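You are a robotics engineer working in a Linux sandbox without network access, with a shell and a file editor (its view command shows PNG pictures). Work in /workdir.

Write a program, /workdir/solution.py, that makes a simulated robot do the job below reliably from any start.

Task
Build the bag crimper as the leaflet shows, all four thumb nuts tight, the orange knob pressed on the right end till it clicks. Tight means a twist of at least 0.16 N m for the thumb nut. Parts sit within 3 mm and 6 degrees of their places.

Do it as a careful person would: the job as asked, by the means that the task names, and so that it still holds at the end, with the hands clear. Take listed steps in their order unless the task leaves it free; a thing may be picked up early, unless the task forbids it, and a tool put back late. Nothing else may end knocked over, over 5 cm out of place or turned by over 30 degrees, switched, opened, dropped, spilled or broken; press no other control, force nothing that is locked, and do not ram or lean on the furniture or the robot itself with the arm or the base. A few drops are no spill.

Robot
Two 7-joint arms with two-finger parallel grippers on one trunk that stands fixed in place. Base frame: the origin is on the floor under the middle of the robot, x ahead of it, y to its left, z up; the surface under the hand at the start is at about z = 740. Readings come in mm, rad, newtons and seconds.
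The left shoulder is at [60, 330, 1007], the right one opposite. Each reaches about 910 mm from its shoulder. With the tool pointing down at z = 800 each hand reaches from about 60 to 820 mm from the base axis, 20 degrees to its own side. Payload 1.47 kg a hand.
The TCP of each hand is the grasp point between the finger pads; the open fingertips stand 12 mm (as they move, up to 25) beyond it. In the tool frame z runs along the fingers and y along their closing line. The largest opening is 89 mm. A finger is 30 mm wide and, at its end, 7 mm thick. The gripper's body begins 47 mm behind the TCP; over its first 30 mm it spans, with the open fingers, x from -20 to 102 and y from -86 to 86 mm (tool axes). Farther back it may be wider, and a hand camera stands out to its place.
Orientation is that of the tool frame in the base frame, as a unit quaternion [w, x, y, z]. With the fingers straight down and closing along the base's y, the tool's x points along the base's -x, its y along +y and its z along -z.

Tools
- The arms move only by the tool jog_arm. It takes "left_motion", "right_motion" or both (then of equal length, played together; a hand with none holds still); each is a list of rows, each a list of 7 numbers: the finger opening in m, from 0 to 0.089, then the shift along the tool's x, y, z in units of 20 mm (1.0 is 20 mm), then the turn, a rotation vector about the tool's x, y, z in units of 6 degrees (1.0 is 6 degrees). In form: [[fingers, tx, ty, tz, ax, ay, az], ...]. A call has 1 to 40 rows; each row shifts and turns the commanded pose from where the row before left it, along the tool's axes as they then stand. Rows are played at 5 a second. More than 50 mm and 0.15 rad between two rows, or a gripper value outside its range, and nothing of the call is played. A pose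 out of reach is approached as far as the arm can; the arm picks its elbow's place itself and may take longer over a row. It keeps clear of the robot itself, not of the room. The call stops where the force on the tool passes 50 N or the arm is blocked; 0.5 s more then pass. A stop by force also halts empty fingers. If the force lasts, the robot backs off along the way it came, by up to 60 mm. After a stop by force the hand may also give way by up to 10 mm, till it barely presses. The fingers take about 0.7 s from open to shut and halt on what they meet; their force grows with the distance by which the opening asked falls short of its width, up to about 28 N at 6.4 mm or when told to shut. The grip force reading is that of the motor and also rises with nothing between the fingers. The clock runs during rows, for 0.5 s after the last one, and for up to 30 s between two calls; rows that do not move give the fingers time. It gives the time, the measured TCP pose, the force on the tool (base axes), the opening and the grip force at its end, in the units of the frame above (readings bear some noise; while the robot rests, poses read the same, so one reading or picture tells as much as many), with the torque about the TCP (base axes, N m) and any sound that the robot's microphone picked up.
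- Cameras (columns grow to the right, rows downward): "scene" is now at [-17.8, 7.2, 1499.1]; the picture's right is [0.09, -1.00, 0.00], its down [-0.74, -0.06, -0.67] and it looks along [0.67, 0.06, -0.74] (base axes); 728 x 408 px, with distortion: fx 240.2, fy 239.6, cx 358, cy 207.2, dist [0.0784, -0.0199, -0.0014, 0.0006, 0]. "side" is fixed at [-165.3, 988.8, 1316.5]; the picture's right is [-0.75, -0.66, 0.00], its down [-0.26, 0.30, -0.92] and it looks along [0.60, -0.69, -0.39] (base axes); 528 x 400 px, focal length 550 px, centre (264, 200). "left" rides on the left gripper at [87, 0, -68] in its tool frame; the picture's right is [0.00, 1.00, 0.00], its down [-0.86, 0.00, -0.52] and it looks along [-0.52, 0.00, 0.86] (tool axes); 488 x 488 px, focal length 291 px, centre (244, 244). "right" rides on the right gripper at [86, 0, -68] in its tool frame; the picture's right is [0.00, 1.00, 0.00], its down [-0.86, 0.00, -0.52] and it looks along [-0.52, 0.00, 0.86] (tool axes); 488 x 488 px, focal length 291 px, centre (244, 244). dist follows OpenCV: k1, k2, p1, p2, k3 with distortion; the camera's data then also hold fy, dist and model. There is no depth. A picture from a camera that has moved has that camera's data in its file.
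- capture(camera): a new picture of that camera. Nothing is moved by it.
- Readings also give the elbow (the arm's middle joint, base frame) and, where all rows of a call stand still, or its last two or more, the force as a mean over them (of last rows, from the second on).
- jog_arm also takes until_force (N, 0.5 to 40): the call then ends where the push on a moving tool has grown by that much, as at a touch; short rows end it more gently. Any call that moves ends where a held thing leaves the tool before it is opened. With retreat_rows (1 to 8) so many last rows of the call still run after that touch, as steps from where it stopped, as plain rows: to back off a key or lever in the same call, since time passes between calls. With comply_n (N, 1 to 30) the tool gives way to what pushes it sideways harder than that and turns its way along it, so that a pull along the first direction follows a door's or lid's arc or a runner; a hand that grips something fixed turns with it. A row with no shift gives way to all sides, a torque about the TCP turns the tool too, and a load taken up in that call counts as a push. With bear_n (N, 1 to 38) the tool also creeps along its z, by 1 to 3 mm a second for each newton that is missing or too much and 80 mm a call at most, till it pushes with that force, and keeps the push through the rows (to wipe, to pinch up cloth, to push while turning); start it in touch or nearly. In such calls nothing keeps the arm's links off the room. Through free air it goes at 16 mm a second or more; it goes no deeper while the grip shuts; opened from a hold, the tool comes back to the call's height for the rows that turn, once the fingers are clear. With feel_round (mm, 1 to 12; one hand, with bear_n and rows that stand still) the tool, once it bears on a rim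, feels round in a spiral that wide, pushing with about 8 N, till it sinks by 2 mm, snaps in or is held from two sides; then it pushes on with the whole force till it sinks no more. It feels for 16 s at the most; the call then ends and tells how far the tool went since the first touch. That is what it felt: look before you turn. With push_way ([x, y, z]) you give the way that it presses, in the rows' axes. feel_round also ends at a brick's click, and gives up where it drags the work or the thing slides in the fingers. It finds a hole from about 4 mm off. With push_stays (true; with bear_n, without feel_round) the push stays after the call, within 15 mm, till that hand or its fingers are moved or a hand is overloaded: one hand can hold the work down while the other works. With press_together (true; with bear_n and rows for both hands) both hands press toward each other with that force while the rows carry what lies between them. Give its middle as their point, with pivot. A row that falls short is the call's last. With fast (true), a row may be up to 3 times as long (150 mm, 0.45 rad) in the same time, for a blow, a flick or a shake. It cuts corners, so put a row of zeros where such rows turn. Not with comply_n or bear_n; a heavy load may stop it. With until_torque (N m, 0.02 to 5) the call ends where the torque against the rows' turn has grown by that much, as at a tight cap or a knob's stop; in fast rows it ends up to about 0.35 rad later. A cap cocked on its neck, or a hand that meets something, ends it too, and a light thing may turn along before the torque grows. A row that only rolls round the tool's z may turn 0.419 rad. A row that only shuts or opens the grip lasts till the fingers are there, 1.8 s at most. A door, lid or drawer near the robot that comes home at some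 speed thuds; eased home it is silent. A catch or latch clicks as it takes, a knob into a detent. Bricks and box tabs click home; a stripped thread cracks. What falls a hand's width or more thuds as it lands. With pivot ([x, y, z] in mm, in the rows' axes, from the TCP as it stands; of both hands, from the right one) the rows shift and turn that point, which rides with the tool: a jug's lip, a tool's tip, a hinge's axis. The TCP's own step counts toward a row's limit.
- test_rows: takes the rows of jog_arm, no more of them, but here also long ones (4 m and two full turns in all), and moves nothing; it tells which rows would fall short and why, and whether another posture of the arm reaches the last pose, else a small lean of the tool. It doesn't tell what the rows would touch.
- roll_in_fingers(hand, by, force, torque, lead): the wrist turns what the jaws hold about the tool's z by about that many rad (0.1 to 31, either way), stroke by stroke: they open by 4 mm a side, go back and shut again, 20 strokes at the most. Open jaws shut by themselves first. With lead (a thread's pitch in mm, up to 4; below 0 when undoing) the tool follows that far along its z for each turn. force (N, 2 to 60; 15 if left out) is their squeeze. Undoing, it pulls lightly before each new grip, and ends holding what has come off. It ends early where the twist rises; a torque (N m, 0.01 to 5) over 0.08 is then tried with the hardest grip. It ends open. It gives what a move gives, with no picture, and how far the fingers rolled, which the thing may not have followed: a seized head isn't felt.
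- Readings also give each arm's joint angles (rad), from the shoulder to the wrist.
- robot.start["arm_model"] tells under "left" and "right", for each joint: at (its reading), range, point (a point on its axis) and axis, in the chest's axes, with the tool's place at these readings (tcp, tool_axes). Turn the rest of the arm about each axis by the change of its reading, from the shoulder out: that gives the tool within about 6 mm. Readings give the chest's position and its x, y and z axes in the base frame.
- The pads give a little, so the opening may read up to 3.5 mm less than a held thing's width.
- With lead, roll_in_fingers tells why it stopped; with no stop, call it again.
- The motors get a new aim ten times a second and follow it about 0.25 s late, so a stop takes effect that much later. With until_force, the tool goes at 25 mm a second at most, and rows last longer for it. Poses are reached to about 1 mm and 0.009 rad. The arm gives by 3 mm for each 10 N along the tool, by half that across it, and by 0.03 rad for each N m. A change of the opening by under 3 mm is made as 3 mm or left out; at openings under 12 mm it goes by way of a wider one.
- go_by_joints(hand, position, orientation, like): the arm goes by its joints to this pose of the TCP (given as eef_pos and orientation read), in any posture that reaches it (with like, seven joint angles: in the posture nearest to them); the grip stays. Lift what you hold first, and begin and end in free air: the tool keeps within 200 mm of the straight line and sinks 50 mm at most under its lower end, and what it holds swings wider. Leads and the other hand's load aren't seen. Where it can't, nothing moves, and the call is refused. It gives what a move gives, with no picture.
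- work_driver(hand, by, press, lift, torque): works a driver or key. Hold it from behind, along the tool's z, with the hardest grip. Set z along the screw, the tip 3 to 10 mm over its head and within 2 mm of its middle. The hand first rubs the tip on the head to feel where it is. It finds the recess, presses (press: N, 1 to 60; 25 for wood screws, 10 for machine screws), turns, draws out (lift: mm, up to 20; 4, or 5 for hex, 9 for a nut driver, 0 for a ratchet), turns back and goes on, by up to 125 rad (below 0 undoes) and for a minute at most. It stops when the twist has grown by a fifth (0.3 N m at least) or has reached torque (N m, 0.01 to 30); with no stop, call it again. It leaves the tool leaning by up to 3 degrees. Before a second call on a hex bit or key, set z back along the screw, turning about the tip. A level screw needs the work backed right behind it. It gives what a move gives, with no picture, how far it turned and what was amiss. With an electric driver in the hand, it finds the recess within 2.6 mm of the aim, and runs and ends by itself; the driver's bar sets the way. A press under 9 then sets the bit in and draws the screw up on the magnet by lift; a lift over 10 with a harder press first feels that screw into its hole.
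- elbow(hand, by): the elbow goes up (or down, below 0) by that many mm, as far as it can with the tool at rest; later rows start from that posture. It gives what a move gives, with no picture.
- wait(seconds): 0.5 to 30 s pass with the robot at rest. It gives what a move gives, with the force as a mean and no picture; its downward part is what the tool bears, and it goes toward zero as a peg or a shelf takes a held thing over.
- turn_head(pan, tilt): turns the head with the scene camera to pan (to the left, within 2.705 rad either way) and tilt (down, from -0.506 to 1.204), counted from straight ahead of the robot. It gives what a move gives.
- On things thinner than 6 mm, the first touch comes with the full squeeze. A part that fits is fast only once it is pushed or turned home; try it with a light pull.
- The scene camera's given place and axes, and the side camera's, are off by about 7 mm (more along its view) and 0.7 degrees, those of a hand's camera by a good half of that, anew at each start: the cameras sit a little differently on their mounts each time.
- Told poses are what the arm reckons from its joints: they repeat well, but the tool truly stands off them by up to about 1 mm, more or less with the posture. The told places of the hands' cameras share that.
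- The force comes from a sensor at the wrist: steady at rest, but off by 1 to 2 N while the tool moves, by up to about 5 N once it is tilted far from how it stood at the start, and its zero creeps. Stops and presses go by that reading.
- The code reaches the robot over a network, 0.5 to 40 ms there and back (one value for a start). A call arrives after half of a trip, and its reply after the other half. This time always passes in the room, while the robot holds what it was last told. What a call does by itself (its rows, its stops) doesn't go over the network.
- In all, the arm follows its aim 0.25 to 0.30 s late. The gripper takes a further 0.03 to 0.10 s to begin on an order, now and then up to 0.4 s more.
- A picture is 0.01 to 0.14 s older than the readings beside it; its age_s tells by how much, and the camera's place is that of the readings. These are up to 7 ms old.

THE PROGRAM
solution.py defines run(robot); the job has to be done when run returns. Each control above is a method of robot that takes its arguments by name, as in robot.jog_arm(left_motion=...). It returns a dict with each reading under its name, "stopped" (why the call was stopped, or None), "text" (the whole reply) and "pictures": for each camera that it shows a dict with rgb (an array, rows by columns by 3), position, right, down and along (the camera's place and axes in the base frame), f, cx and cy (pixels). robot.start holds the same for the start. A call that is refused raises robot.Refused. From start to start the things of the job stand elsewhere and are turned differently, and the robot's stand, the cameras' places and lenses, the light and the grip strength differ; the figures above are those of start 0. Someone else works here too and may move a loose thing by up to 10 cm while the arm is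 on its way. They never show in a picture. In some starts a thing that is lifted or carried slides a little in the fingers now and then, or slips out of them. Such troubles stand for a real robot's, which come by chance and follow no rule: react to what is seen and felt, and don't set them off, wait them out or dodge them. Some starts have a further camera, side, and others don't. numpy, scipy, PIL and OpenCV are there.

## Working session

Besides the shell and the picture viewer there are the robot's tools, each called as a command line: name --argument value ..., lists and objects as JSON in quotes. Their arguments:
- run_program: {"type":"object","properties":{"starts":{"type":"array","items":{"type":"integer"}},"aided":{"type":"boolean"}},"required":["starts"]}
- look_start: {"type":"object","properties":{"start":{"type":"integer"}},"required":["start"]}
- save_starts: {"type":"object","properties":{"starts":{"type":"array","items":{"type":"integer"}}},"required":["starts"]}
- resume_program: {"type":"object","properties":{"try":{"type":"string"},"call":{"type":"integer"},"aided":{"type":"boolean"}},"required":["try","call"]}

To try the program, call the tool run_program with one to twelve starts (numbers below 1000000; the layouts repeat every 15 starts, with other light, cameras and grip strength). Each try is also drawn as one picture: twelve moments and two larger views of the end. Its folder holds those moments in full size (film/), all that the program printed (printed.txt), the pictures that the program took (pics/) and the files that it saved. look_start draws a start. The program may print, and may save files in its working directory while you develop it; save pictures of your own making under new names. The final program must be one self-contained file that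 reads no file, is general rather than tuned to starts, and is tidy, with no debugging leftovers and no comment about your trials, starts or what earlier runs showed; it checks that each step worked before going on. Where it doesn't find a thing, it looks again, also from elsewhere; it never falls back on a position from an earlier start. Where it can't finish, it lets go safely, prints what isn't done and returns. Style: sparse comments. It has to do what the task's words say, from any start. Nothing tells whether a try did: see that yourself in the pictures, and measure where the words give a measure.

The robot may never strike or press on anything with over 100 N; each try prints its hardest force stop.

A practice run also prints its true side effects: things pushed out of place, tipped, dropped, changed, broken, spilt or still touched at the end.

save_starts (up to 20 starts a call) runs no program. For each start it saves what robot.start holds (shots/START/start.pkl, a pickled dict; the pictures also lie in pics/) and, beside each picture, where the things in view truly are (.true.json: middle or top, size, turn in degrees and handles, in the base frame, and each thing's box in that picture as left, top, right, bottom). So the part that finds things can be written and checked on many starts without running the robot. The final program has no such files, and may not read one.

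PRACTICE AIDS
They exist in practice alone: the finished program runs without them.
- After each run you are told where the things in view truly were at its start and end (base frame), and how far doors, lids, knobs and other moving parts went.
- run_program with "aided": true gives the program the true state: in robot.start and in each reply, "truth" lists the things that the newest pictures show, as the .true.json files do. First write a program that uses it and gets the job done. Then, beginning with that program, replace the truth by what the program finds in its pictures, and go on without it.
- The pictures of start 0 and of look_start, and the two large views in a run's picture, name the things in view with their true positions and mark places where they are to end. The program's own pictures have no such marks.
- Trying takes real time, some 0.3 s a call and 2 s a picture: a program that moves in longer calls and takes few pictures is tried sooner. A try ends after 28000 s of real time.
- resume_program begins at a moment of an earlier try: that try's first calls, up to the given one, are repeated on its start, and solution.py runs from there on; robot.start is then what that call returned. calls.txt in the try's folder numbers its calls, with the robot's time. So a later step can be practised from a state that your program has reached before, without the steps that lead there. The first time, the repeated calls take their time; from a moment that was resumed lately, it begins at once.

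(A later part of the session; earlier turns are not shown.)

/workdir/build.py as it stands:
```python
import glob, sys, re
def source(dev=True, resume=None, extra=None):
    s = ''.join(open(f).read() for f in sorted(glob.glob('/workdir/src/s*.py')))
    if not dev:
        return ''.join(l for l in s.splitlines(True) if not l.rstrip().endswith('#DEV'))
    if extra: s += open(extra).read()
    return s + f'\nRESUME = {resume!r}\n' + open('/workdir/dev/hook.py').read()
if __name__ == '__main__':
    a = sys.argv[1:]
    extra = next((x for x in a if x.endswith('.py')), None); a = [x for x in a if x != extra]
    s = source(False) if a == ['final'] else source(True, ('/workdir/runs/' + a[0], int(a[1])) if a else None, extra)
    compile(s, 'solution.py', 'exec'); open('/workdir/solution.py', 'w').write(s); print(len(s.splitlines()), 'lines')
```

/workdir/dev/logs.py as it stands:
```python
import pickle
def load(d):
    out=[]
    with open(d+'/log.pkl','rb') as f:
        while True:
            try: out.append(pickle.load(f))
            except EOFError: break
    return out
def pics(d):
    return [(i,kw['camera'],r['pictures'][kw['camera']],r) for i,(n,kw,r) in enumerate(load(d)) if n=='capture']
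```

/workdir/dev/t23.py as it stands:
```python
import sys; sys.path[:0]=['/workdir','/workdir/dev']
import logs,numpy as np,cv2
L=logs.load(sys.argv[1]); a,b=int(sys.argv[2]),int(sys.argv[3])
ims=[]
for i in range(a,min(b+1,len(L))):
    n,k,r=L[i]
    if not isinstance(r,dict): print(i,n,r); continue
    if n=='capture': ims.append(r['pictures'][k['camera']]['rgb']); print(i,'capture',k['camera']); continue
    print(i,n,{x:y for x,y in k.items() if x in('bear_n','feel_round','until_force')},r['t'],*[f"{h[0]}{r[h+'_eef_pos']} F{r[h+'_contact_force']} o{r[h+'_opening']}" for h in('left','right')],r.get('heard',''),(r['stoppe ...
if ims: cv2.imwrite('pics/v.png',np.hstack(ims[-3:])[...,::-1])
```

```bash
cd /workdir && sed -n 1,400p src/s5_job.py
```

```text
# ---------------------------------------------------------------- the job

class Job:
    def __init__(self, robot):
        self.arms = [Arm(robot, 'left'), Arm(robot, 'right')]
        self.loose, self.fixed, self.placed, self.base = [], [], {}, None
        self.course = np.zeros((0, 3))
        self.top = self.spots = self.slot = self.offered = None
        self.tumbled, self.stuck, self.ruled_out, self.base_lost = set(), Counter(), [], False

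    # ---- keeping clear

    def things(self, without=None):
        return [t for t in (self.base, *self.fixed, *self.placed.values(), *self.loose) if t not in (None, without)]

    def room(self, points, enough, without=None):
        """Whether all these points are at least so far from everything on the table."""
        for thing in self.things(without):
            near = points[norm(points - thing.at, axis=1) < thing.kind.reach + enough]
            if len(near) and thing.distance(near).min() < enough:
                return False
        return True

    def hand_fits(self, tool, opening, gap, without=None):
        points = apply(tool, hand_shape(opening)[1])
        return points[:, 2].min() > TABLE + 2 and self.room(points, gap, without)

    def reaches(self, arm, tool, opening, load=None):
        """Whether the arm can take this pose and rise from it, with its links clear."""
        postures = (arm.solve(pose) for pose in (tool, raised(tool, opening, load)))
        return not arm.shuns(tool) and all(q is not None and self.room(arm.links(q), 60) for q in postures)

    def home(self, arm):
        return frame(arm.shoulder + (270, arm.side * 130, 10)) @ pointing(0)

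    def swing_is_clear(self, arm, start, end):
        points = hand_shape(max(arm.opening, 10))[1][::5]
        if arm.load:
            points = np.vstack([points, apply(arm.load.pose, arm.load.kind.skin[::3])])
        return all(self.room(apply(arm.forward(q)[0], points), 10) and self.room(arm.links(q), 55)
                   for q in np.linspace(start, end, 14)[1:-1])

    def park(self, arm):
        if not arm.busy and norm((arm.aim - self.home(arm))[:3, 3]) > 20:
            self.travel(arm, self.home(arm), alone=False)

    def travel(self, arm, tool, alone=True):
        if alone:
            self.park(self.other(arm))
        q = arm.solve(tool)
        if q is None:
            raise Trouble('a pose is out of reach')
        middle = frame(arm.shoulder + (400, -arm.side * 150, 30)) @ pointing(0)
        if not self.swing_is_clear(arm, arm.q, q):
            print('   via middle')  #DEV
            arm.swing(middle, arm.solve(middle))
        try:
            arm.swing(tool, q)
        except Refusal:
            print('   swing refused')  #DEV
            arm.barred.append(tool)
            arm.swing(middle, arm.solve(middle))
            arm.swing(tool, q)
            arm.barred.pop()

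    def other(self, arm):
        return self.arms[arm is self.arms[0]]

    def nearest(self, point):
        return min(self.arms, key=lambda arm: norm(point - arm.shoulder))

    def rise(self, arm):
        clear = shift(z=24) @ arm.aim
        top = raised(arm.aim, max(arm.opening, 10), arm.load)
        if top[2, 3] > clear[2, 3]:
            arm.move(top, via=clear)
        elif top[2, 3] > arm.aim[2, 3] + 3:
            arm.move(top, 8)

    # ---- finding things

    def sweep(self, arm, shifted=0):
        """Pictures of this arm's half of the table."""
        outer, inner = (370, 90) if arm.side > 0 else (-490, -200)
        if arm.asked != OPEN and not arm.load:
            arm.grip(OPEN)
        for x, y, tilt in ((400, outer, 28), (400, inner, 28), (640, inner, 40), (640, outer, 40)):
            self.travel(arm, viewpoint(x, y + shifted, 1110, shifted / 4, tilt))
            yield arm.look()

    def survey(self, shifted=0):
        return [view for arm in self.arms for view in self.sweep(arm, shifted)]

    def looks_at(self, point):
        """Close pictures of a point, from those of three sides that the nearer arm reaches."""
        arm = self.nearest(point)
        for yaw in azimuth(point - arm.shoulder) + np.array([0, 60, -60]):
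            cameras = (frame(point, (pointing(yaw, tilt) @ MOUNT)[:3, :3]) @ shift(z=-220) for tilt in (20, 45, 65))
            tools = (raised(camera @ inv(MOUNT), OPEN) for camera in cameras)
            tool = next((t for t in tools if self.hand_fits(t, OPEN, 15) and self.reaches(arm, t, OPEN)), None)
            if tool is not None:
                self.travel(arm, tool)
                arm.grip(OPEN)
                yield arm.look()

    def get_to_know(self):
        views = []
        for arm in self.arms:
            own = list(self.sweep(arm))
            arm.mount = calibrate(own)
            print('mount', (inv(MOUNT) @ arm.mount)[:3, 3].round(1), rotation_between(np.eye(4), inv(MOUNT) @ arm.mount).round(2))  #DEV
            for view in own:
                view.place(view.tool @ arm.mount)
            views += own
        self.map_table(views)
        self.find_base(views)
        self.find_leaflet()
        self.discover(views, ROLLERS)
        rollers = [self.candidates(kind)[0] for kind in ROLLERS]
        middle = (rollers[0].at + rollers[1].at) / 2
        self.fixed.append(Thing(RACK, frame((*middle[:2], TABLE)) @ turn('z', heading(rollers[0].pose))))
        self.notice(views)

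    def map_table(self, views):
        near, left, right = (table_edge(views, np.array([x, -100, TABLE]), way)
                             for x, way in ((400, (-1, 0, 0)), (560, (0, 1, 0)), (560, (0, -1, 0))))
        print('table', near, left, right)  #DEV
        grid = np.meshgrid(np.linspace(near[0], FAR, 40), np.linspace(right[1], left[1], 61), TABLE)
        grid = np.stack(grid, -1)[:, :, 0]
        self.top, inner = grid.reshape(-1, 3), grid[4:-4, 4:-4].reshape(-1, 3)
        reach = np.min([norm((inner - arm.shoulder)[:, :2], axis=1) for arm in self.arms], 0)
        self.spots = inner[(reach < 650) & (reach > 300) & (inner[:, 0] > 300)]

    def find_base(self, views=None):
        kind = Assembly(self.placed)
        for shifted in (0, 80, -80):
            views = views or self.survey(shifted)
            found = [match for view in views for match in detect(kind, [view], self.fixed, kind.rests, self.top)]
            if found:
                self.set_base(best_of(fit(kind, match.pose, views, ON_TABLE, (6, 4, 3)) for match in found).pose)
                self.base_lost = False
                return
            views = None
        raise Trouble('the base was not found')

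    def set_base(self, pose):
        self.base = self.base or Thing(BASE, pose)
        self.base.pose = pose
        for slot, thing in self.placed.items():
            thing.pose = pose @ slot.pose

    def find_leaflet(self):
        arm = self.arms[1]
        for yaw in (0, 25, -25):
            views = []
            for dy, z in ((0, 1080), (50, 1130)):
                self.travel(arm, viewpoint(540, self.base.at[1] + dy, z, yaw, 62))
                views.append(arm.look())
            leaflet = find_leaflet(*views)
            if leaflet:
                self.fixed.append(leaflet)
                return

    def missing(self, kind):
        return kind.count - sum(t.kind is kind for t in self.things() + [arm.load for arm in self.arms if arm.load])

    def discover(self, views, kinds):
        """Makes up the number of parts of these kinds with the best matches in the pictures."""
        for kind in (kind for kind in kinds if self.missing(kind) > 0):
            known = [t for t in self.things() if t.kind is not RACK or kind not in ROLLERS]
            matches = detect(kind, views, known, kind.lies if kind in self.tumbled else kind.lies[:1], self.top)
            if kind in self.tumbled:
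                matches += self.on_base(views, kind)
            found = []
            for match in sorted(matches, key=lambda match: -match.share):
                if len(found) < self.missing(kind) and has_room(kind, match, found):
                    found.append(Thing(kind, match.pose))
                    print('   found' if match.share > SURE else '   maybe', kind.name, match.pose[:3, 3].round(), round(heading(match.pose)), match.pose[2, :3].round(), round(match.share, 2))  #DEV
            self.loose += found

    def on_base(self, views, kind):
        """Matches for a part that has fallen into its slot, on the plate or on a part that is built in."""
        matches = []
        if self.slot and self.slot.kind is kind and kind not in (NUT, KNOB):
            matches.append(best_of(self.along_slot(self.slot, view) for view in views))
        for support in [self.base] + [t for t in self.placed.values() if t.kind in (FEED, BRIDGE)]:
            corners = support.kind.body[0].corners
            others = [t for t in self.things(support) if t is not self.base] + self.ruled_out
            top = apply(support.pose, corners)[:, 2].max()
            matches += detect(kind, views, others, kind.rests, apply(support.pose, corners * 1.3), top)
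        return [match for match in matches if match.share > LIKELY]

    def along_slot(self, slot, view):
        """The best match for a part that is in its slot or has stuck on the way there."""
        others, best = self.things(self.placed.get(slot)), NO_MATCH
        for height in np.arange(0, slot.depth + 4, 4):
            match = judge(slot.kind, self.base.pose @ shift(z=height) @ slot.pose, view, others, (1, 1, 3, 1, 1, 1))
            best = best_of([best, match])
            if height == 0 and match.share > SURE:
                break
        return best

    def notice(self, views, wanted=None):
        """Brings the list of loose parts up to date with new pictures. The wanted part must show in them."""
        for thing in list(self.loose):
            kind, others = thing.kind, self.things(thing)
            skin = apply(thing.pose, kind.skin)
            showing = [view for view in views if thing is wanted or view.sees(skin, others).mean() > 0.7]
            match = best_of((refit if thing is wanted else judge)(kind, thing.pose, view, others) for view in showing)
            if thing is wanted and kind in self.tumbled:
                floor = thing.bottom if thing.perched else TABLE
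                rival = locate(kind, views[0], views[0].project(thing.at), kind.rests, others, floor)
                if rival.weight > match.weight + 8 and norm(rival.pose[:3, 3] - thing.at) < 20:
                    match = rival
            if match.share > LIKELY - 0.05:
                thing.pose = long_end_ahead(match.pose, showing) if kind is DRIVE else match.pose
            elif thing is wanted or any(v.coloured(kind, thing.pose, others, 'table').mean() > 0.7 for v in showing):
                print('   lost', kind.name, thing.at.round(), round(match.share, 2))  #DEV
                self.loose.remove(thing)
        self.discover(views, KINDS)
        for view in views: SHOW(self, view)  #DEV

    def search(self, kind, found):
        """Looks over the whole table, from other places each time, till found() holds."""
        for shifted in (0, 80, -80):
            if not found():
                behind_base = self.looks_at(self.base.at + (70, shifted, 0)) if kind in self.tumbled else []
                self.notice([*behind_base, *self.survey(shifted)])
                if not found():
                    self.tumbled.add(kind)

    def candidates(self, kind):
        def lying():
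            return [t for t in self.loose if t.kind is kind]
        self.search(kind, lying)
        if not lying():
            self.ruled_out = []
            raise Trouble(f'no {kind.name} was found')
        return lying()

    # ---- taking and setting down

    def takes(self, things, rough=False):
        """The ways to take any of these parts, best first."""
        takes = (Take(arm, thing, *grip, 1.5 * rough)
                 for thing in things for grip in grips(thing, rough) for arm in self.arms)
        return sorted(takes, key=lambda take: take.cost)

    def rightings(self, things):
        """The same with the rank of the best rest that each leads to, those nearest to upright first."""
        takes = [(rank, take.cost + drop / 2, take) for take in self.takes(things)
                 for rank, drop, _ in itertools.islice(landings(take.load), 1)]
        return [(rank, take) for rank, _, take in sorted(takes, key=lambda t: t[:2])]

    def possible(self, take):
        return (self.opening_for(take.tool, take.width, take.leeway)
                and self.reaches(take.arm, take.tool, take.width, take.load))

    def take(self, take):
        """Picks a part up after a close look. Tells whether it was still there."""
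        arm, thing = take.arm, take.thing
        self.travel(arm, raised(take.tool, take.width))
        self.notice([arm.look()], thing)
        if thing not in self.loose:
            arm.barred.append(take.tool)
            return False
        tool = thing.pose @ inv(take.load.pose)
        if norm(rotation_between(tool, take.tool)) > 20:
            return False
        opening = self.opening_for(tool, take.width, take.leeway + 0.7)
        if opening is None:
            return False
        print(' take', arm.name, thing.kind.name, thing.at.round(), 'slant', round(slant(tool)), 'open', opening, 'load', take.load.at.round(1))  #DEV
        arm.move(shift(z=35) @ tool, opening=opening)
        if arm.move(tool, 5, until_force=8) and arm.pose[2, 3] > tool[2, 3] + 4:
            raise Trouble(f'the fingers met something at the {thing.kind.name}')
        arm.grip(0)
        if not -4 < arm.opening - take.width < 5:
            raise Trouble(f'the {thing.kind.name} is not between the pads')
        self.loose.remove(thing)
        arm.load = take.load
        self.rise(arm)
        return True

    def opening_for(self, tool, width, leeway):
        for margin, gap in ((12, 4), (7, 4), (4.5, 2.5)):
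            opening = min(OPEN, width + 2 * margin)
            if self.hand_fits(tool, opening, gap - leeway):
                return opening
        return None

    def check_load(self, arm):
        """Measures how the part sits in the fingers."""
        view, load = arm.look(), arm.load
        hider = view.hiders.pop()
        axes, view.finger_margin = view.tool @ frame(load.at), 0.4
        pose, share, _ = fit(load.kind, view.tool @ load.pose, [view], AS_TAKEN, (8, 5, 3, 2, 1.5), axes=axes)
        first = share  #DEV
        for dx, dz, pitch in itertools.product((0, -5, 5), (0, 5, 10), (0, -14, 14)):
            if share > SURE - 0.05:
                break
            guess = axes @ shift(dx, 0, dz) @ turn('y', pitch) @ inv(axes) @ view.tool @ load.pose
            slid = fit(load.kind, guess, [view], SLID, (9, 5, 3, 2, 1.5), axes=axes)
            if slid[1] > share + 0.1 and slid[2] > 25:
                pose, share, _ = slid
        if share > 0.55:
            change = inv(axes) @ pose @ inv(load.pose) @ frame(load.at)  #DEV
            print('   load', round(first, 2), round(share, 2), 'change', change[:3, 3].round(1), rotation_between(np.eye(4), change).round(1), 'open', arm.opening)  #DEV
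            load.pose = inv(view.tool) @ pose
        else: print('   load not fitted', round(share, 2))  #DEV
        hider.pose, view.finger_margin = view.tool @ load.pose, 2.5
        view.hiders.append(hider)
        SHOW(self, view)  #DEV
        return view

    def free_spots(self, kind, origin, without):
        """Places on the table with room for a part, those near `origin` and the base first."""
        origin = HANDOVER if kind is KNOB and not len(self.course) else origin
        spots = self.spots[np.argsort(norm(self.spots - origin, axis=1) + norm(self.spots - self.base.at, axis=1) / 2)]
        spots = (s for s in spots if swept(self.course, s[None, :2]).min(initial=999) > kind.reach + 30
                 and self.room(s[None] + (0, 0, 5), kind.reach + 22, without)
                 and self.base.distance(s[None] + (0, 0, 5))[0] > kind.reach + 50)
        return list(itertools.islice(spots, 0, 150, 3))

    def set_downs(self, arm, load, origin, without=None):
        """For each rest that a held part can be set down in, best first: its rank, the drop and the tool's poses."""
        spots = self.free_spots(load.kind, origin, without)

        def poses(tool):
            for spot in spots:
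                turns = [frame(spot) @ turn('z', yaw) @ tool for yaw in range(0, 360, 45)]
                for pose in sorted(turns, key=lambda pose: awkwardness(arm, pose))[:4]:
                    if (self.hand_fits(shift(z=2) @ pose, min(OPEN, load.width + 10), 4, without)
                            and self.reaches(arm, pose, load.width, load)):
                        yield pose
        for rank, drop, tool in landings(load):
            if next(poses(tool), None) is not None:
                yield rank, drop, poses(tool)

    def landing(self, arm):
        """Where to set the held part down: upright, or else so that the next grip can turn it further that way."""
        for rank, drop, poses in self.set_downs(arm, arm.load, arm.pose[:3, 3]):
            poses = list(itertools.islice(poses, 0, 60 if rank else 1, 3))
            for pose in poses if rank else ():
                lying = Thing(arm.load.kind, shift(z=-drop) @ pose @ arm.load.pose)
                if any(better < rank and self.possible(take) for better, take in self.rightings([lying])):
                    return pose
            return poses[0]
        return None

    def set_down(self, arm):
        self.check_load(arm)
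        load, tool = arm.load, self.landing(arm)
        if tool is None:
            raise Trouble(f'there is no place to set the {load.kind.name} down')
        print(' set down', load.kind.name, (tool @ load.pose)[:3, 3].round(), (tool @ load.pose)[2, :3].round(), 'slant', round(slant(tool)))  #DEV
        self.travel(arm, raised(tool, load.width, load))
        arm.move(shift(z=12) @ tool)
        arm.move(shift(z=-2) @ tool, 2, until_force=3)
        thing = Thing(load.kind, tool @ load.pose)
        thing.pose[2, 3] -= thing.bottom - TABLE
        self.loose.append(thing)
        self.let_go(arm, 10)

    def let_go(self, arm, slack):
        opening, arm.load = min(OPEN, arm.opening + slack), None
        arm.grip(opening)
        self.rise(arm)

    def move_one(self, things):
        """Moves one of these parts to a free spot near the robot, turning it towards upright, if there is a way."""
        def best_rank(take):
            ways = self.set_downs(take.arm, take.load, take.thing.at, take.thing)
            return next((rank for rank, _, _ in ways), None) if self.possible(take) else None
        take = (next((take for rank, take in self.rightings(things) if best_rank(take) == rank), None)
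                or next((take for take in self.takes(things, rough=True) if best_rank(take) is not None), None))
        if take and self.take(take):
            self.set_down(take.arm)
        return take is not None

    def shift_aside(self, things):
        """Moves one of these parts; failing that, looks at one more closely or makes room round it."""
        if self.move_one(things):
            return
        thing = min(things, key=lambda t: self.stuck[t])
        self.stuck[thing] += 1
        print('   stuck', thing.kind.name, thing.at.round(), thing.pose[2, :3].round(), self.stuck[thing])  #DEV
        skin = apply(thing.pose, thing.kind.skin)
        views = list(itertools.islice(self.looks_at(thing.at), 2)) if self.stuck[thing] == 1 else []
        if views:
            self.notice(views, thing)
        elif not self.move_one([t for t in self.loose if t not in things and t.distance(skin).min() < 40]):
            if thing.perched and thing.kind not in ROLLERS:
                self.ruled_out.append(thing)
            if thing in self.ruled_out or not len(self.course):
                self.loose.remove(thing)
            raise Trouble(f'the {thing.kind.name} cannot be reached')
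```

```bash
cd /workdir && sed -n 400,800p src/s5_job.py
```

```text
    # ---- bringing the base within reach

    def base_state(self):
        return np.array([[*self.base.at[:2], np.radians(heading(self.base.pose))]])

    def plan_pulls(self):
        """Two pulls that bring the base nearest to the bench: the first of them, and the parts in its way."""
        random, n = np.random.default_rng(0), 20000
        studs = np.array(STUDS, float)[random.integers(4, size=(2, n))]
        ways = turned(np.stack([random.uniform(15, 170, (2, n)), np.zeros((2, n))], -1), random.uniform(0, 7, (2, n)))
        ways[1, ::3] = 0
        first = drag(self.base_state().repeat(n, 0), studs[0], ways[0])
        courses = np.concatenate([first, drag(first[:, -1], studs[1], ways[1])], 1)
        cost = (5 * off_bench(courses[:, -1], self.arms) + 0.2 * norm(ways, axis=2).sum(0) + 20 * ways[1].any(1)
                + 0.2 * off_bench(first[:, -1], self.arms))
        things = [t for t in self.things(self.base) if t not in self.placed.values()]
        outlines = [footprint(t) for t in things]
        plans = []
        for i in np.argsort(cost)[:300]:
            hit = [t for t, points in zip(things, outlines) if swept(courses[i], points).min() < 14]
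            plans.append((cost[i] + sum(500 if t in self.fixed or self.stuck[t] > 1 else 45 for t in hit), i, hit))
        _, i, hit = min(plans)
        self.course = courses[i]
        print(' pulls', studs[:, i].tolist(), ways[:, i].round().tolist(), 'end', courses[i, -1].round(2), [t.kind.name for t in hit if t in self.loose], len(hit))  #DEV
        return studs[0, i], ways[0, i], [t for t in hit if t in self.loose]

    def clasp(self, arm, tool, opening):
        """Shuts the fingers on something on the base after a close look at it. Gives the tool's pose."""
        planned, on_base = tool, inv(self.base.pose) @ tool
        self.travel(arm, raised(tool, opening))
        self.check_base(arm.look())
        tool = self.base.pose @ on_base
        if norm((tool - planned)[:3, 3]) > 25:
            raise Trouble('the base has moved')
        arm.move(shift(z=30) @ tool, opening=opening)
        if arm.move(tool, 5, until_force=8) and arm.pose[2, 3] > tool[2, 3] + 4:
            raise Trouble('the fingers met something on the base')
        arm.grip(0)
        return tool

    def pull(self, stud, way):
        point = apply(self.base.pose, (*stud, STUD_TOP - 11))
        for tilt, arm, yaw in itertools.product((0, 20, 35, 50), self.arms[::1 if point[1] > 0 else -1], (0, 40, -40)):
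            tool = pinch(point, azimuth(point - arm.shoulder) + yaw, tilt, 8, TABLE)
            if self.hand_fits(tool, 30, 3) and all(self.reaches(arm, pose, 30) for pose in (tool, shift(*way) @ tool)):
                break
        else:
            raise Trouble('the base is out of reach')
        arm.move(shift(*way) @ self.clasp(arm, tool, 30), 8)
        print('   pulled', arm.name, tilt, arm.force, arm.torque, arm.opening, (arm.aim - arm.pose)[:3, 3].round(1))  #DEV
        arm.move(arm.pose)
        self.let_go(arm, 22)
        x, y, angle = self.course[7]
        self.set_base(shift(x, y, TABLE) @ turn('z', np.degrees(angle)))
        self.check_base(arm.look())
        print('   base', self.base.at.round(), round(heading(self.base.pose)), 'expected', round(x), round(y), round(np.degrees(angle)))  #DEV

    def check_base(self, view):
        """Measures where the base stands, if enough of it shows."""
        kind, best = Assembly(self.placed), NO_MATCH
        others = [t for t in self.things(self.base) if t not in self.placed.values()]
        others += [Thing(hand_shape(arm.opening)[0], arm.pose) for arm in self.arms if arm.busy]
        if len(view.outline(kind, self.base.pose, others)[0]) < 50:
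            print('   base hidden')  #DEV
            return
        for dx, dy, yaw in [(0, 0, 0), *itertools.product((0, -16, 16), (0, -16, 16), (0, -9, 9))]:
            guess = frame((*self.base.at[:2], TABLE)) @ turn('z', heading(self.base.pose) + yaw) @ shift(dx, dy)
            first = best is NO_MATCH
            radii = (6, 4, 2.5, 1.5, 1.5) if first else (16, 10, 6, 4, 2.5, 1.5, 1.5)
            best = best_of([fit(kind, guess, [view], BASE_PLAY, radii, others), best])
            if best.share > (0.62 if first else SURE):
                break
        print('   base fit', round(best.share, 2), best.count, best.pose[:3, 3].round(1), rotation_between(turn('z', heading(best.pose)), best.pose)[:2].round(2), round(heading(best.pose), 2))  #DEV
        SHOW(self, view)  #DEV
        if best.share < 0.5:
            self.base_lost = True
            raise Trouble('the base is not where it was')
        self.set_base(best.pose)

    def bring_base(self):
        for _ in range(20):
            if off_bench(self.base_state(), self.arms, 18)[0] == 0 or self.bridge():
                self.course = np.zeros((0, 3))
                return
            stud, way, in_the_way = self.plan_pulls()
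            if in_the_way:
                self.shift_aside(in_the_way)
            else:
                self.pull(stud, way)
        raise Trouble('the base could not be brought within reach')

    # ---- assembling

    def seating(self, arm, slot, load):
        """How the held part is to lie in its slot and how far short of it to let go, or None."""
        out = self.base.pose @ slot.out @ inv(self.base.pose)
        if arm.side * out[1, 3] < -10:
            return None
        options = [(self.base.pose @ slot.held @ A @ inv(load.pose), A) for A in symmetries(slot.kind)]
        options = [(tool, A) for tool, A in options if slant(tool) < slot.tilt + 7 and abs(tool[2, 1]) < 0.17]
        options.sort(key=lambda o: awkwardness(arm, o[0], slot.wind) + slant(o[0]) / (40 if slot.wind else 4))
        for drop, (tool, A) in itertools.product(slot.drops, options):
            if (self.hand_fits(shift(z=drop) @ tool, load.width + 5, 1.5)
                    and all(self.reaches(arm, pose, load.width, load) for pose in (tool, out @ tool))):
                return A, drop
        return None

    def fetch(self, slot):
        """Gets a part into a hand that can put it in this slot."""
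        for _ in range(6):
            things = self.candidates(slot.kind)
            take = next((t for t in self.takes(things) if slant(t.tool) < slot.tilt + 1 and self.possible(t)
                         and self.seating(t.arm, slot, t.load)), None)
            if take is None:
                self.shift_aside(things)
            elif self.take(take):
                return take.arm
        raise Trouble(f'the {slot.kind.name} could not be picked up')

    def hover(self, arm, slot):
        """Lines the held part up before its slot. Gives the tool's pose there, and the drop."""
        load, seating = arm.load, self.seating(arm, slot, arm.load)
        if seating is None:
            raise Trouble(f'the {slot} cannot be reached')

        def before():
            return self.base.pose @ slot.out @ slot.held @ seating[0] @ inv(load.pose)
        self.travel(arm, raised(before(), load.width, load))
        self.check_base(self.check_load(arm))
        for _ in range(3):
            arm.move(arm.adjusted(before()))
            self.check_base(self.check_load(arm))
            print('   off', (before() - arm.pose)[:3, 3].round(1), rotation_between(arm.pose, before()).round(1), 'drop', seating[1])  #DEV
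            if norm((before() - arm.pose)[:3, 3]) < 4:
                return before(), seating[1]
        raise Trouble(f'the {slot} could not be lined up')

    def insert(self, arm, slot):
        above, drop = self.hover(arm, slot)
        seat, goal = above[2, 3] - slot.depth - 8, drop or -3

        def height():
            return arm.pose[2, 3] - seat
        aim = arm.adjusted(above)
        stopped = arm.move(shift(z=max(goal - slot.depth, -21) - 8) @ aim, 2, via=aim, until_force=5)
        for _ in range(5):
            if height() < drop + 3.5 and (stopped or height() < goal + 1.5):
                print('   down', arm.force, round(height(), 1))  #DEV
                return
            if stopped:
                print('   caught at', round(height(), 1), 'of', slot.depth)  #DEV
                stopped = arm.play(arm.still(2), bear_n=8, feel_round=4) or height() < drop + 3.5
                print('   felt', (arm.pose - above)[:2, 3].round(1), round(height(), 1), arm.force, SAY(arm))  #DEV
            elif height() > drop + 12:
                stopped = arm.move(shift(z=drop + 5 - height()) @ arm.aim, 5, until_force=8)
            if not stopped:
                stopped = arm.move(shift(z=goal - height()) @ arm.aim, 2 if height() < 20 else 5, until_force=4)
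                stopped = stopped or height() > goal + 1.5
        raise Trouble(f'the {slot} did not go in')

    def lay_in(self, arm, slot):
        """Lays a roller in its grooves, midway between the bearings so that the next ones pass its ends."""
        self.insert(arm, slot)
        for _ in range(3):
            self.check_base(self.check_load(arm))
            off = (inv(self.base.pose) @ arm.pose @ arm.load.pose)[0, 3]
            print('   roller off', round(off, 1))  #DEV
            if abs(off) < 0.9:
                return
            aim = frame(self.base.pose[:3, 0] * -off) @ arm.aim
            arm.move(aim, 2, via=shift(z=3) @ aim, until_force=4)

    def screw_on(self, arm, slot):
        self.offered = slot
        above, _ = self.hover(arm, slot)
        above = frame(apply(above, arm.load.at)) @ pointing(heading(above)) @ frame(-arm.load.at)
        aim, pivot = arm.adjusted(above), [*arm.load.at[:2], 0]
        arm.move(shift(z=-14) @ aim, 2, via=aim, until_force=4)
        print('   on stud', (arm.pose - above)[:3, 3].round(1), arm.force, np.round(pivot, 1), 'roll', round(arm.roll_left(), 1))  #DEV
        if not 6 < above[2, 3] - arm.pose[2, 3] < 13.5:
            raise Trouble(f'the {slot} did not come to rest on its stud')
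        arm.load = None
        self.run_down(arm, pivot)

    def screw_further(self, slot):
        """Feels for a nut that was left on this stud and, if there is one, goes on with it."""
        point = apply(self.base.pose, slot.pose[:3, 3] + (0, 0, 6))
        arm, width = self.nearest(point), 2 * NUT.half[0]
        self.clasp(arm, pinch(point, azimuth(point - arm.shoulder) + slot.wind, 0, width, TABLE), width + 14)
        self.offered = None
        if abs(arm.opening - width) < 3:
            self.offered = slot
            self.run_down(arm, [0, 0, 0])
            self.placed[slot] = Thing(NUT, self.base.pose @ slot.pose)
        self.release(arm)

    def run_down(self, arm, pivot):
        """Turns the nut in the fingers stroke by stroke till it is tight."""
        rolled, idle = 0, arm.twist
        while rolled < 55:
            if arm.roll_left() < 1.5:
                idle = self.wind_back(arm, pivot)
            stroke = arm.roll_left()
            stopped = arm.play(arm.rolls(stroke, 0.41 if rolled < 26 else 0.2, PITCH), pivot=pivot, until_torque=0.1)
            rolled += max(stroke - arm.roll_left(), 1)
            print('   turned', round(rolled, 1), arm.pose[:3, 3].round(1), arm.opening, arm.force, arm.torque, (stopped or '')[30:60], arm.heard)  #DEV
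            if stopped and self.tighten(arm, pivot, idle):
                return
        raise Trouble('the nut does not get tight')

    def wind_back(self, arm, pivot):
        """Takes a new grip on the nut at the start of a stroke. Gives the twist that reads with no load."""
        width = 2 * NUT.half[0]
        low = arm.pose[2, 3] - fingertip(width) < self.bridge().at[2] + BRIDGE.half[2] + 4
        arm.asked = width + 8
        arm.play(arm.still(1) + arm.rolls(arm.roll_left() - 2 * ROLL, 0.41, PITCH * low), pivot=pivot)
        idle = arm.twist
        arm.grip(0)
        if abs(arm.opening - width) > 3:
            raise Trouble('the nut is not between the pads')
        return idle

    def tighten(self, arm, pivot, idle):
        """Turns on by small steps. Tells whether the twist stayed over the mark twice running."""
        if arm.roll_left() < 1.2:
            idle = self.wind_back(arm, pivot)
        twists = [0]
        while len(twists) < 12 and (len(twists) < 4 or max(twists) > 0.08):
            arm.play(arm.rolls(0.1, 0.06), pivot=pivot)
            twists.append(arm.twist - idle)
            if min(twists[-2:]) > TIGHT:
                print('   twists', np.round(twists[1:], 2), round(idle, 2), arm.heard)  #DEV
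                return True
        print('   not tight', np.round(twists[1:], 2), round(idle, 2), arm.heard)  #DEV
        return False

    def bridge(self):
        return next((thing for thing in self.placed.values() if thing.kind is BRIDGE), None)

    def hold_down(self, arm):
        """Takes hold of the bridge, so that the base stays put."""
        for _, tool, width in sorted(grips(self.bridge()), key=lambda g: g[0]):
            away = (tool[:3, 0] @ self.base.pose[:3, 0]) < -0.5
            if away and self.hand_fits(tool, width + 14, 2) and self.reaches(arm, tool, width):
                self.clasp(arm, tool, width + 14)
                arm.busy = True
                return
        raise Trouble('the base cannot be held')

    def press_on(self, arm, slot):
        self.hold_down(self.other(arm))
        before, _ = self.hover(arm, slot)
        aim, inward, arm.clicked = arm.adjusted(before), -self.base.pose[:3, 0], False

        def on_axle():
            return (arm.pose - before)[:3, 3] @ inward > 19
        arm.move(frame(inward * 26) @ aim, 2, via=aim, until_force=5)
        print('   touch', (inv(self.base.pose) @ arm.pose @ arm.load.pose - slot.pose)[:3, 3].round(1), arm.force, arm.heard)  #DEV
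        for _ in range(2):
            if not on_axle():
                arm.play(arm.still(2), bear_n=10, feel_round=4, push_way=(inward @ arm.aim[:3, :3]).tolist())
                print('   felt', (inv(self.base.pose) @ arm.pose @ arm.load.pose - slot.pose)[:3, 3].round(1), arm.force, SAY(arm))  #DEV
        for _ in range(14):
            if on_axle() and not arm.clicked and norm(arm.force) < 36:
                arm.move(frame(inward * 4) @ arm.aim, 2.1)
                print('   pressed', (inv(self.base.pose) @ arm.pose @ arm.load.pose - slot.pose)[:3, 3].round(1), arm.force, arm.heard)  #DEV
        arm.move(arm.pose)
        if arm.clicked:
            arm.load = None
            arm.grip(2 * KNOB.half[0] + 16)
        for _ in range(2):
            arm.move(arm.adjusted(before), 6)
        if not arm.clicked:
            raise Trouble('the knob did not click')

    def release(self, arm):
        arm.busy = False
        self.let_go(arm, 5)

    def clear_base(self, slot):
        """Takes stray parts off the base, unless one has come to rest in this slot."""
        for _ in range(6):
            strays = [t for t in self.loose if swept(self.base_state(), footprint(t)).min() == 0]
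            for thing in strays:
                if thing.kind is slot.kind not in (NUT, KNOB) and slot.holds(inv(self.base.pose) @ thing.pose):
                    self.loose.remove(thing)
                    self.placed[slot] = thing
                    return
            if not strays:
                return
            self.shift_aside(strays)
        raise Trouble('the base could not be cleared')

    def verify(self, slot, views):
        """Looks till the part shows in its slot; it counts as loose or lost if it does not."""
        thing = self.placed[slot]
        for view in itertools.chain(views, self.looks_at(thing.at)):
            self.check_base(view)
            match = self.along_slot(slot, view)
            print('   seated', round(match.share, 2), match.count, match.count and (inv(self.base.pose) @ match.pose - slot.pose)[:3, 3].round(1))  #DEV
            if match.share > LIKELY:
                pose = long_end_ahead(match.pose, [view]) if slot.kind is DRIVE else match.pose
                if slot.holds(inv(self.base.pose) @ pose):
                    return
                thing = Thing(slot.kind, pose)
        if self.placed.pop(slot) is not thing:
            self.loose.append(thing)
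        raise Trouble(f'the {slot} does not sit right')

    def install(self, slot):
        print('SLOT', slot)  #DEV
        self.slot, views = slot, []
        if slot is self.offered and slot not in self.placed:
            self.screw_further(slot)
        if slot not in self.placed:
            self.clear_base(slot)
        if slot not in self.placed:
            self.bring_base()
            arm = self.fetch(slot)
            ways = {DRIVE: self.lay_in, PINK: self.lay_in, NUT: self.screw_on, KNOB: self.press_on}
            ways.get(slot.kind, self.insert)(arm, slot)
            self.placed[slot] = Thing(slot.kind, self.base.pose @ slot.pose)
            self.release(arm)
            if self.other(arm).busy:
                self.release(self.other(arm))
            views.append(arm.look())
        if slot.kind not in (NUT, KNOB):
            self.verify(slot, views)
        elif views:
            self.check_base(views[0])

    def recover(self):
        """Frees both hands and finds what may have moved or fallen."""
        self.tumbled |= {kind for kind in KINDS if self.missing(kind) > 0}
        for arm in sorted(self.arms, key=lambda arm: arm.busy):
            if arm.load:
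                self.rise(arm)
            elif arm.busy or norm((arm.aim - self.home(arm))[:3, 3]) > 20:
                self.release(arm)
                arm.grip(OPEN)
                self.notice([arm.look()])
        if self.base_lost:
            self.find_base()
        for arm in self.arms:
            if arm.load:
                self.set_down(arm)

    def persist(self, slot):
        """Installs a part, and tries again after tidying up as often as that goes wrong, within limits."""
        troubles = Counter()
        for arm in self.arms:
            arm.barred = []
        while True:
            try:
                if troubles:
                    self.recover()
                return self.install(slot)
            except Trouble as trouble:
                print(trouble)
                troubles[str(trouble)] += 1
                if troubles[str(trouble)] > 6:
                    raise

    def withdraw(self, arm):
        """Sets down what the hand holds and takes it clear."""
        for _ in range(2):
            try:
                if arm.load:
                    self.rise(arm)
                    self.set_down(arm)
                elif arm.busy or arm.asked == 0:
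                    self.release(arm)
                self.rise(arm)
                return self.park(arm)
            except Trouble as trouble:
                print(trouble)


def run(robot):
    job = Job(robot)
    try:
        job.get_to_know()
        for slot in SLOTS:
            job.persist(slot)
        print('The crimper is built.')
    except Trouble as trouble:
        print(f'Stopped, since {trouble}. Not done:', '; '.join(str(slot) for slot in SLOTS if slot not in job.placed))
    for arm in sorted(job.arms, key=lambda arm: not arm.busy):
        job.withdraw(arm)
```

```bash
cd /workdir && python build.py final && cp -r src src_bak_0830 && cat dev/x10.py && cat dev/hook.py && cat dev/replay.py && cat dev/state.py
```

```text
1706 lines

_hover = Job.hover
_plan = {}
def _dropping(self, arm, slot):
    if not _plan:
        rng = np.random.default_rng(int(abs(self.arms[0].mount[2, 3]) * 1000))
        _plan['rng'] = rng
        _plan['slots'] = [SLOTS[i] for i in rng.choice(len(SLOTS), 5, replace=False)]
        print('PLAN', [str(s) for s in _plan['slots']])
    if slot in _plan['slots']:
        load, seating = arm.load, self.seating(arm, slot, arm.load)
        tool = self.base.pose @ slot.out @ slot.held @ seating[0] @ inv(load.pose)
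        for _ in range(20):
            goal = shift(*_plan['rng'].uniform(-55, 55, 2)) @ raised(tool, load.width, load)
            if arm.solve(goal) is not None:
                break
        self.travel(arm, goal)
        _plan['slots'].remove(slot)
        print('   DROP', slot, (inv(self.base.pose) @ arm.pose @ load.pose)[:3, 3].round())
        arm.load = None
        arm.grip(min(OPEN, load.width + 12))
        raise Trouble(f'the {load.kind.name} was let go for practice')
    return _hover(self, arm, slot)
Job.hover = _dropping


# ================= dev only
import pickle as _pk, time as _time, os as _os, traceback as _tb
np.set_printoptions(suppress=True, linewidth=200)
_SHOWN = []
def SHOW(job, view):
    pass
class _End(BaseException): pass
class _Rec:
    def __init__(s, robot, replay=(), live=True):
        s.r = robot; s.replay = list(replay); s.live = live; s.n = 0; s.t = 0
        s.start = s.replay[0][2] if s.replay else robot.start
        s.Refused = robot.Refused
        s.f = open('log.pkl' if live else _os.devnull, 'wb'); _pk.dump(('start', {}, s.start), s.f)
    def __getattr__(s, name):
        def call(**kw):
            s.n += 1
            if s.n < len(s.replay):
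                nm, _, r = s.replay[s.n]
                if nm != name: print('REPLAY DIVERGED at', s.n, nm, name); raise _End()
            elif not s.live: print('REPLAY END; next', name); raise _End()
            else:
                try: r = getattr(s.r, name)(**kw)
                except s.Refused as e: r = 'refused: ' + str(e)
            _pk.dump((name, kw, r), s.f); s.f.flush()
            if isinstance(r, str): raise s.Refused(r)
            s.t = r.get('t', s.t)
            return r
        return call
_print = print
_R = None
_OUT = None
def print(*a, **k): _print(f'[{_R.n}]' if _R else '', *a, **k, file=_OUT, flush=True)
_run = run
def run(robot, replay=(), live=True):
    global _R, _OUT
    if live: _OUT = open('dev.txt', 'w')
    if RESUME and live:
        replay = []
        with open(RESUME[0] + '/log.pkl', 'rb') as f:
            for _ in range(RESUME[1] + 1): replay.append(_pk.load(f))
    _R = _Rec(robot, replay, live); t0 = _time.time(); c0 = _time.process_time()
    try: _run(_R)
    except _End: pass
    except Exception: print(_tb.format_exc()[-1200:])
    print('END sim', _R.t, 'real', round(_time.time() - t0), 'cpu', round(_time.process_time() - c0))
    if live: _print(''.join(l[:110].rstrip() + '\n' for l in open('dev.txt').readlines()[-3:]))
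def SAY(arm):
    return ' | '.join(l for l in arm.text.splitlines() if not l.startswith(('left_', 'right_', 'chest', 'head')) and 'joints allow' not in l)[:400]
"""python dev/replay.py RUN [calls to show as n or n:x0,y0,x1,y1:k ...]"""
import sys; sys.path[:0]=['/workdir','/workdir/dev']
import build, logs, mont as _m
_a=sys.argv[1:]; _extra=next((x for x in _a if x.endswith('.py')),None); _a=[x for x in _a if x!=_extra]
exec(compile(build.source(extra=_extra),'sol','exec'))
_want={int(a.split(':')[0]):a.split(':')[1:] for a in _a[1:]}; _ims={}
def draw(view,things,k=1,box=None):
    im=cv2.resize(np.uint8(view.image),None,fx=k,fy=k,interpolation=cv2.INTER_CUBIC)
    hid=view.hiders
    for t in things+hid[1:]:
        view.hiders=[h for h in hid if h is not t]
        for u in view.outline(t.kind,t.pose,[o for o in things if o is not t])[1]:
            x,y=np.int32(np.round((u+.5)*k-.5)); im[y:y+2,x:x+2]=(0,255,0) if t in things else (255,255,0)
    view.hiders=hid
    if box: x0,y0,x1,y1=[int(int(v)*k) for v in box.split(',')]; im=im[y0:y1,x0:x1]
    return im
def SHOW(job,view):
    n=getattr(view,'n',_R.n)
    if n in _want:
        o=_want[n]; _ims[n]=draw(view,job.things(),float(o[1]) if len(o)>1 else 1,o[0] if o else None)
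class _Robot:
    class Refused(Exception): pass
_L=logs.load('/workdir/runs/'+_a[0])
if _want: _L=_L[:max(_want)+1]
run(_Robot,_L,False)
if _ims: _m.mont(list(_ims.values()),min(3,len(_ims)),'/workdir/pics/v.png',list(_ims))
exec(open('/workdir/dev/env.py').read())
import io,contextlib
def job_at(name,n):
    """A job with the state that run `name` had at the look nearest before call n."""
    global _R
    L=[]
    with open(f'/workdir/runs/{name}/log.pkl','rb') as f:
        for _ in range(40): L.append(pickle.load(f))
    class R:
        class Refused(Exception): pass
    _R=_Rec(R,L,False); job=Job(_R)
    with contextlib.redirect_stdout(io.StringIO()): job.get_to_know()
    d=[x for x in data(name) if x['n']<=n][-1]
    job.loose=[Thing(KIND[k],p) for k,p in d['loose']]
    job.placed={s:Thing(s.kind,UPRIGHT) for s in SLOTS if str(s) in d['placed']}
    job.set_base(d['base'])
    return job,d
def desc(T): return f'{T[:3,3].round()} hd {heading(T):.0f} slant {slant(T):.0f}'
```

```bash
cd /workdir && grep -nE "^\[4[3-5][0-9]\]" runs/020_start56/dev.txt | cut -c1-220 | head -40; python dev/t23.py runs/020_start56 445 455 | cut -c1-300
```

```text
250:[431]    load 0.89 0.89 change [-0.3  0.   0.5] [ 0.  -0.1 -0.1] open 27.9
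251:[431]    base fit 1.0 85 [566.  -37.9 740.4] [0.05 0.15] 73.48
252:[433]    load 0.88 0.88 change [ 0.   0.  -0.4] [0.  0.2 0. ] open 27.9
253:[433]    base fit 1.0 78 [566.7 -38.1 740.1] [0.04 0.16] 73.54
254:[433]    off [ 0.2 -0.5 -0.5] [-0.4 -0.1  0.2] drop 0
255:[435]    stop stopped in row 4 (right hand): the force on the tool changed by as muc [-0.7 -0.1 -1.7] [-0.1  0.2 -3.2]
256:[435]    down [-0.7 -0.1 -1.7] -0.3
257:[438]    base fit 0.84 398 [566.3 -39.3 739.3] [0.09 0.45] 73.5
258:[438]    seated 0.95 121 [ 0.3 -0.  -1.3]
259:[438] SLOT thumb nut at -85, 50
260:[441]  take left thumb nut [608. 197. 750.] slant 0 open 51.0 load [ 0.   0.  17.3]
261:[447]    load 0.35 0.94 change [-7.7 -0.   1. ] [-0.   0.5  0. ] open 27.6
262:[447]    base fit 0.74 505 [565.9 -40.1 739.2] [-0.15  0.17] 73.75
263:[449]    load 0.93 0.93 change [ 0. -0. -0.] [-0.  -0.1  0. ] open 27.6
264:[449]    base fit 0.82 433 [565.9 -40.5 737.8] [0.11 0.2 ] 73.49
265:[449]    off [ 0.2 -1.2 -1.7] [ 0.4 -0.3 -0.4] drop 0
266:[450]    stop stopped in row 8 (left hand): the force on the tool changed by as much [-0.6  0.5 -0.3] [ 0.3  0.2 -4.6]
267:[450]    on stud [-0.3 -0.1 -9.4] [-0.6  0.5 -0.3] [-7.7 -0.   0. ] roll 4.0
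268:[451] jog_arm was refused: refused: row 1 steps farther than a row can; nothing moved
269:[455]    maybe thumb nut [ 405. -132.  754.] -163 [-0.  1. -0.] 0.73
270:[455] SLOT thumb nut at -85, 50
271:[458]    base fit 0.84 548 [566.6 -39.9 738.9] [0.01 0.18] 73.58
445 jog_arm {} 771.3 l[607.2, 197.8, 952.2] F[0.1, 0.1, -0.5] o27.6 r[330.3, -459.9, 1016.3] F[-0.2, 0.1, 0.1] o32.4  
446 go_by_joints {} 773.5 l[495.8, -106.6, 953.0] F[-0.5, 0.0, -0.7] o27.6 r[330.2, -460.0, 1016.3] F[-0.2, 0.2, 0.1] o32.4  
447 capture left
448 jog_arm {} 774.6 l[500.9, -102.7, 916.6] F[-0.5, -0.1, -0.4] o27.6 r[330.3, -459.9, 1016.3] F[-0.3, 0.0, 0.0] o32.4  
449 capture left
450 jog_arm {'until_force': 4} 777.0 l[500.5, -104.1, 905.6] F[-0.6, 0.5, -0.3] o27.6 r[330.3, -459.9, 1016.3] F[-0.2, 0.1, 0.1] o32.4  and): the force on the tool changed 
451 jog_arm refused: row 1 steps farther than a row can; nothing moved
452 jog_arm {} 777.9 l[500.5, -104.2, 905.8] F[-0.2, 0.3, 0.0] o32.7 r[330.3, -459.9, 1016.3] F[-0.2, 0.1, 0.1] o32.4  
453 jog_arm {} 779.5 l[500.5, -103.3, 949.4] F[-0.2, -0.1, -0.2] o32.7 r[330.2, -459.9, 1016.3] F[-0.2, 0.2, 0.1] o32.4  
454 jog_arm {} 780.7 l[500.8, -104.0, 949.6] F[-0.4, 0.2, -0.4] o88.5 r[330.3, -460.0, 1016.3] F[-0.2, 0.1, 0.1] o32.4  
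455 capture left
```

```bash
cd /workdir && grep -h "on stud" runs/0{15,16,17,18,19,20}_*/dev.txt 2>/dev/null | sed -E 's/.*\] \[([^]]*)\] roll.*/\1/' | awk '{r=sqrt($1*$1+$2*$2); printf "%.1f\n", r}' | sort -n | uniq -c | tail -15; grep -l "steps farther" runs/*/dev.txt; sed -n 268,300p runs/020_start56/dev.txt | cut -c1-200
```

```text
      5 1.1
      2 1.2
      3 1.3
      5 1.4
      1 1.5
      2 1.6
      3 1.7
      5 1.8
      1 1.9
      1 2.0
      1 2.1
      2 2.2
      1 2.4
      1 2.8
      1 7.7
runs/020_start56/dev.txt
[451] jog_arm was refused: refused: row 1 steps farther than a row can; nothing moved
[455]    maybe thumb nut [ 405. -132.  754.] -163 [-0.  1. -0.] 0.73
[455] SLOT thumb nut at -85, 50
[458]    base fit 0.84 548 [566.6 -39.9 738.9] [0.01 0.18] 73.58
[462]    turned 4.0 [ 495.5 -107.1  899.9] 27.6 [-0.2 -0.3  0.8] [-0.01 -0.07  0.04]  
[465]    turned 9.4 [ 495.3 -107.4  898.4] 27.6 [-0.4  0.3  0.2] [ 0.   -0.08  0.03]  
[468]    turned 14.9 [ 495.3 -107.2  896.9] 27.6 [-0.1  0.5  0.9] [-0.05 -0.08  0.06]  
[471]    turned 20.2 [ 495.5 -107.   897. ] 27.3 [-0.4  0.4  0.1] [-0.05 -0.06  0.07]  
[474]    turned 25.6 [ 494.9 -107.5  897.3] 27.9 [-0.4  1.1  0.8] [-0.05 -0.08  0.07]  
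[477]    turned 31.1 [ 495.2 -107.1  897.2] 27.3 [-0.9  0.1  2.5] [-0.04 -0.03  0.06]  
[480]    turned 36.5 [ 495.2 -107.2  897.1] 27.6 [-0.7  0.3  0.1] [-0.01  0.03  0.03]  
[483]    turned 37.5 [ 495.9 -107.7  899.3] 27.3 [0.4 0.3 0.2] [-0.05 -0.08 -0.1 ]  the torque grew by the amount 
[485]    twists [0.3  0.32] 0.04 
[487] SLOT thumb nut at -85, -6
[490]    lost thumb nut [600. 197. 750.] 0
[492]  take left thumb nut [708.  95. 750.] slant 0 open 51.0 load [-0.  -0.  17.3]
[497]    DROP thumb nut at -85, -6 [-91.  12. 197.]
[498] the thumb nut was let go for practice
[501]    found thumb nut [ 517. -209.  750.] 0 [ 0. -0.  1.] 0.85
[501] SLOT thumb nut at -85, -6
[504]    base fit 0.88 448 [566.5 -39.7 739.9] [0.09 0.22] 73.68
[511]    lost thumb nut [ 405. -132.  754.] 0
[511]    maybe thumb nut [ 527. -458.  754.] 66 [-0.  1.  0.] 0.72
[511]  take right thumb nut [ 518. -208.  750.] slant 0 open 51.0 load [-0.  -0.  17.3]
[517]    load 1.0 1.0 change [-0.6 -0.   0.6] [ 0.   0.5 -0. ] open 27.3
[517]    base fit 0.86 427 [566.4 -39.3 739.7] [0.06 0.22] 73.68
[519]    load 0.97 0.97 change [-0.1 -0.   0.1] [-0.   0.1  0. ] open 27.3
[519]    base fit 0.86 425 [566.8 -39.3 740.1] [0.04 0.18] 73.82
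[519]    off [0.5 0.6 1.4] [-0.3  0.2 -0.5] drop 0
[520]    stop stopped in row 9 (right hand): the force on the tool changed by as muc [ 0.1 -0.2  0.4] [-0.2  0.2 -2.2]
[520]    on stud [ -0.   -0.2 -11.1] [ 0.1 -0.2  0.4] [-0.7 -0.   0. ] roll 4.1
[521]    turned 4.0 [ 548.9 -122.6  904.9] 26.7 [-0.7  0.6  0.3] [-0.07 -0.08  0.08]  
[524]    turned 9.3 [ 549.  -122.5  903.8] 27.6 [-0.4  1.3  1.7] [-0.06 -0.08  0.07]  
```

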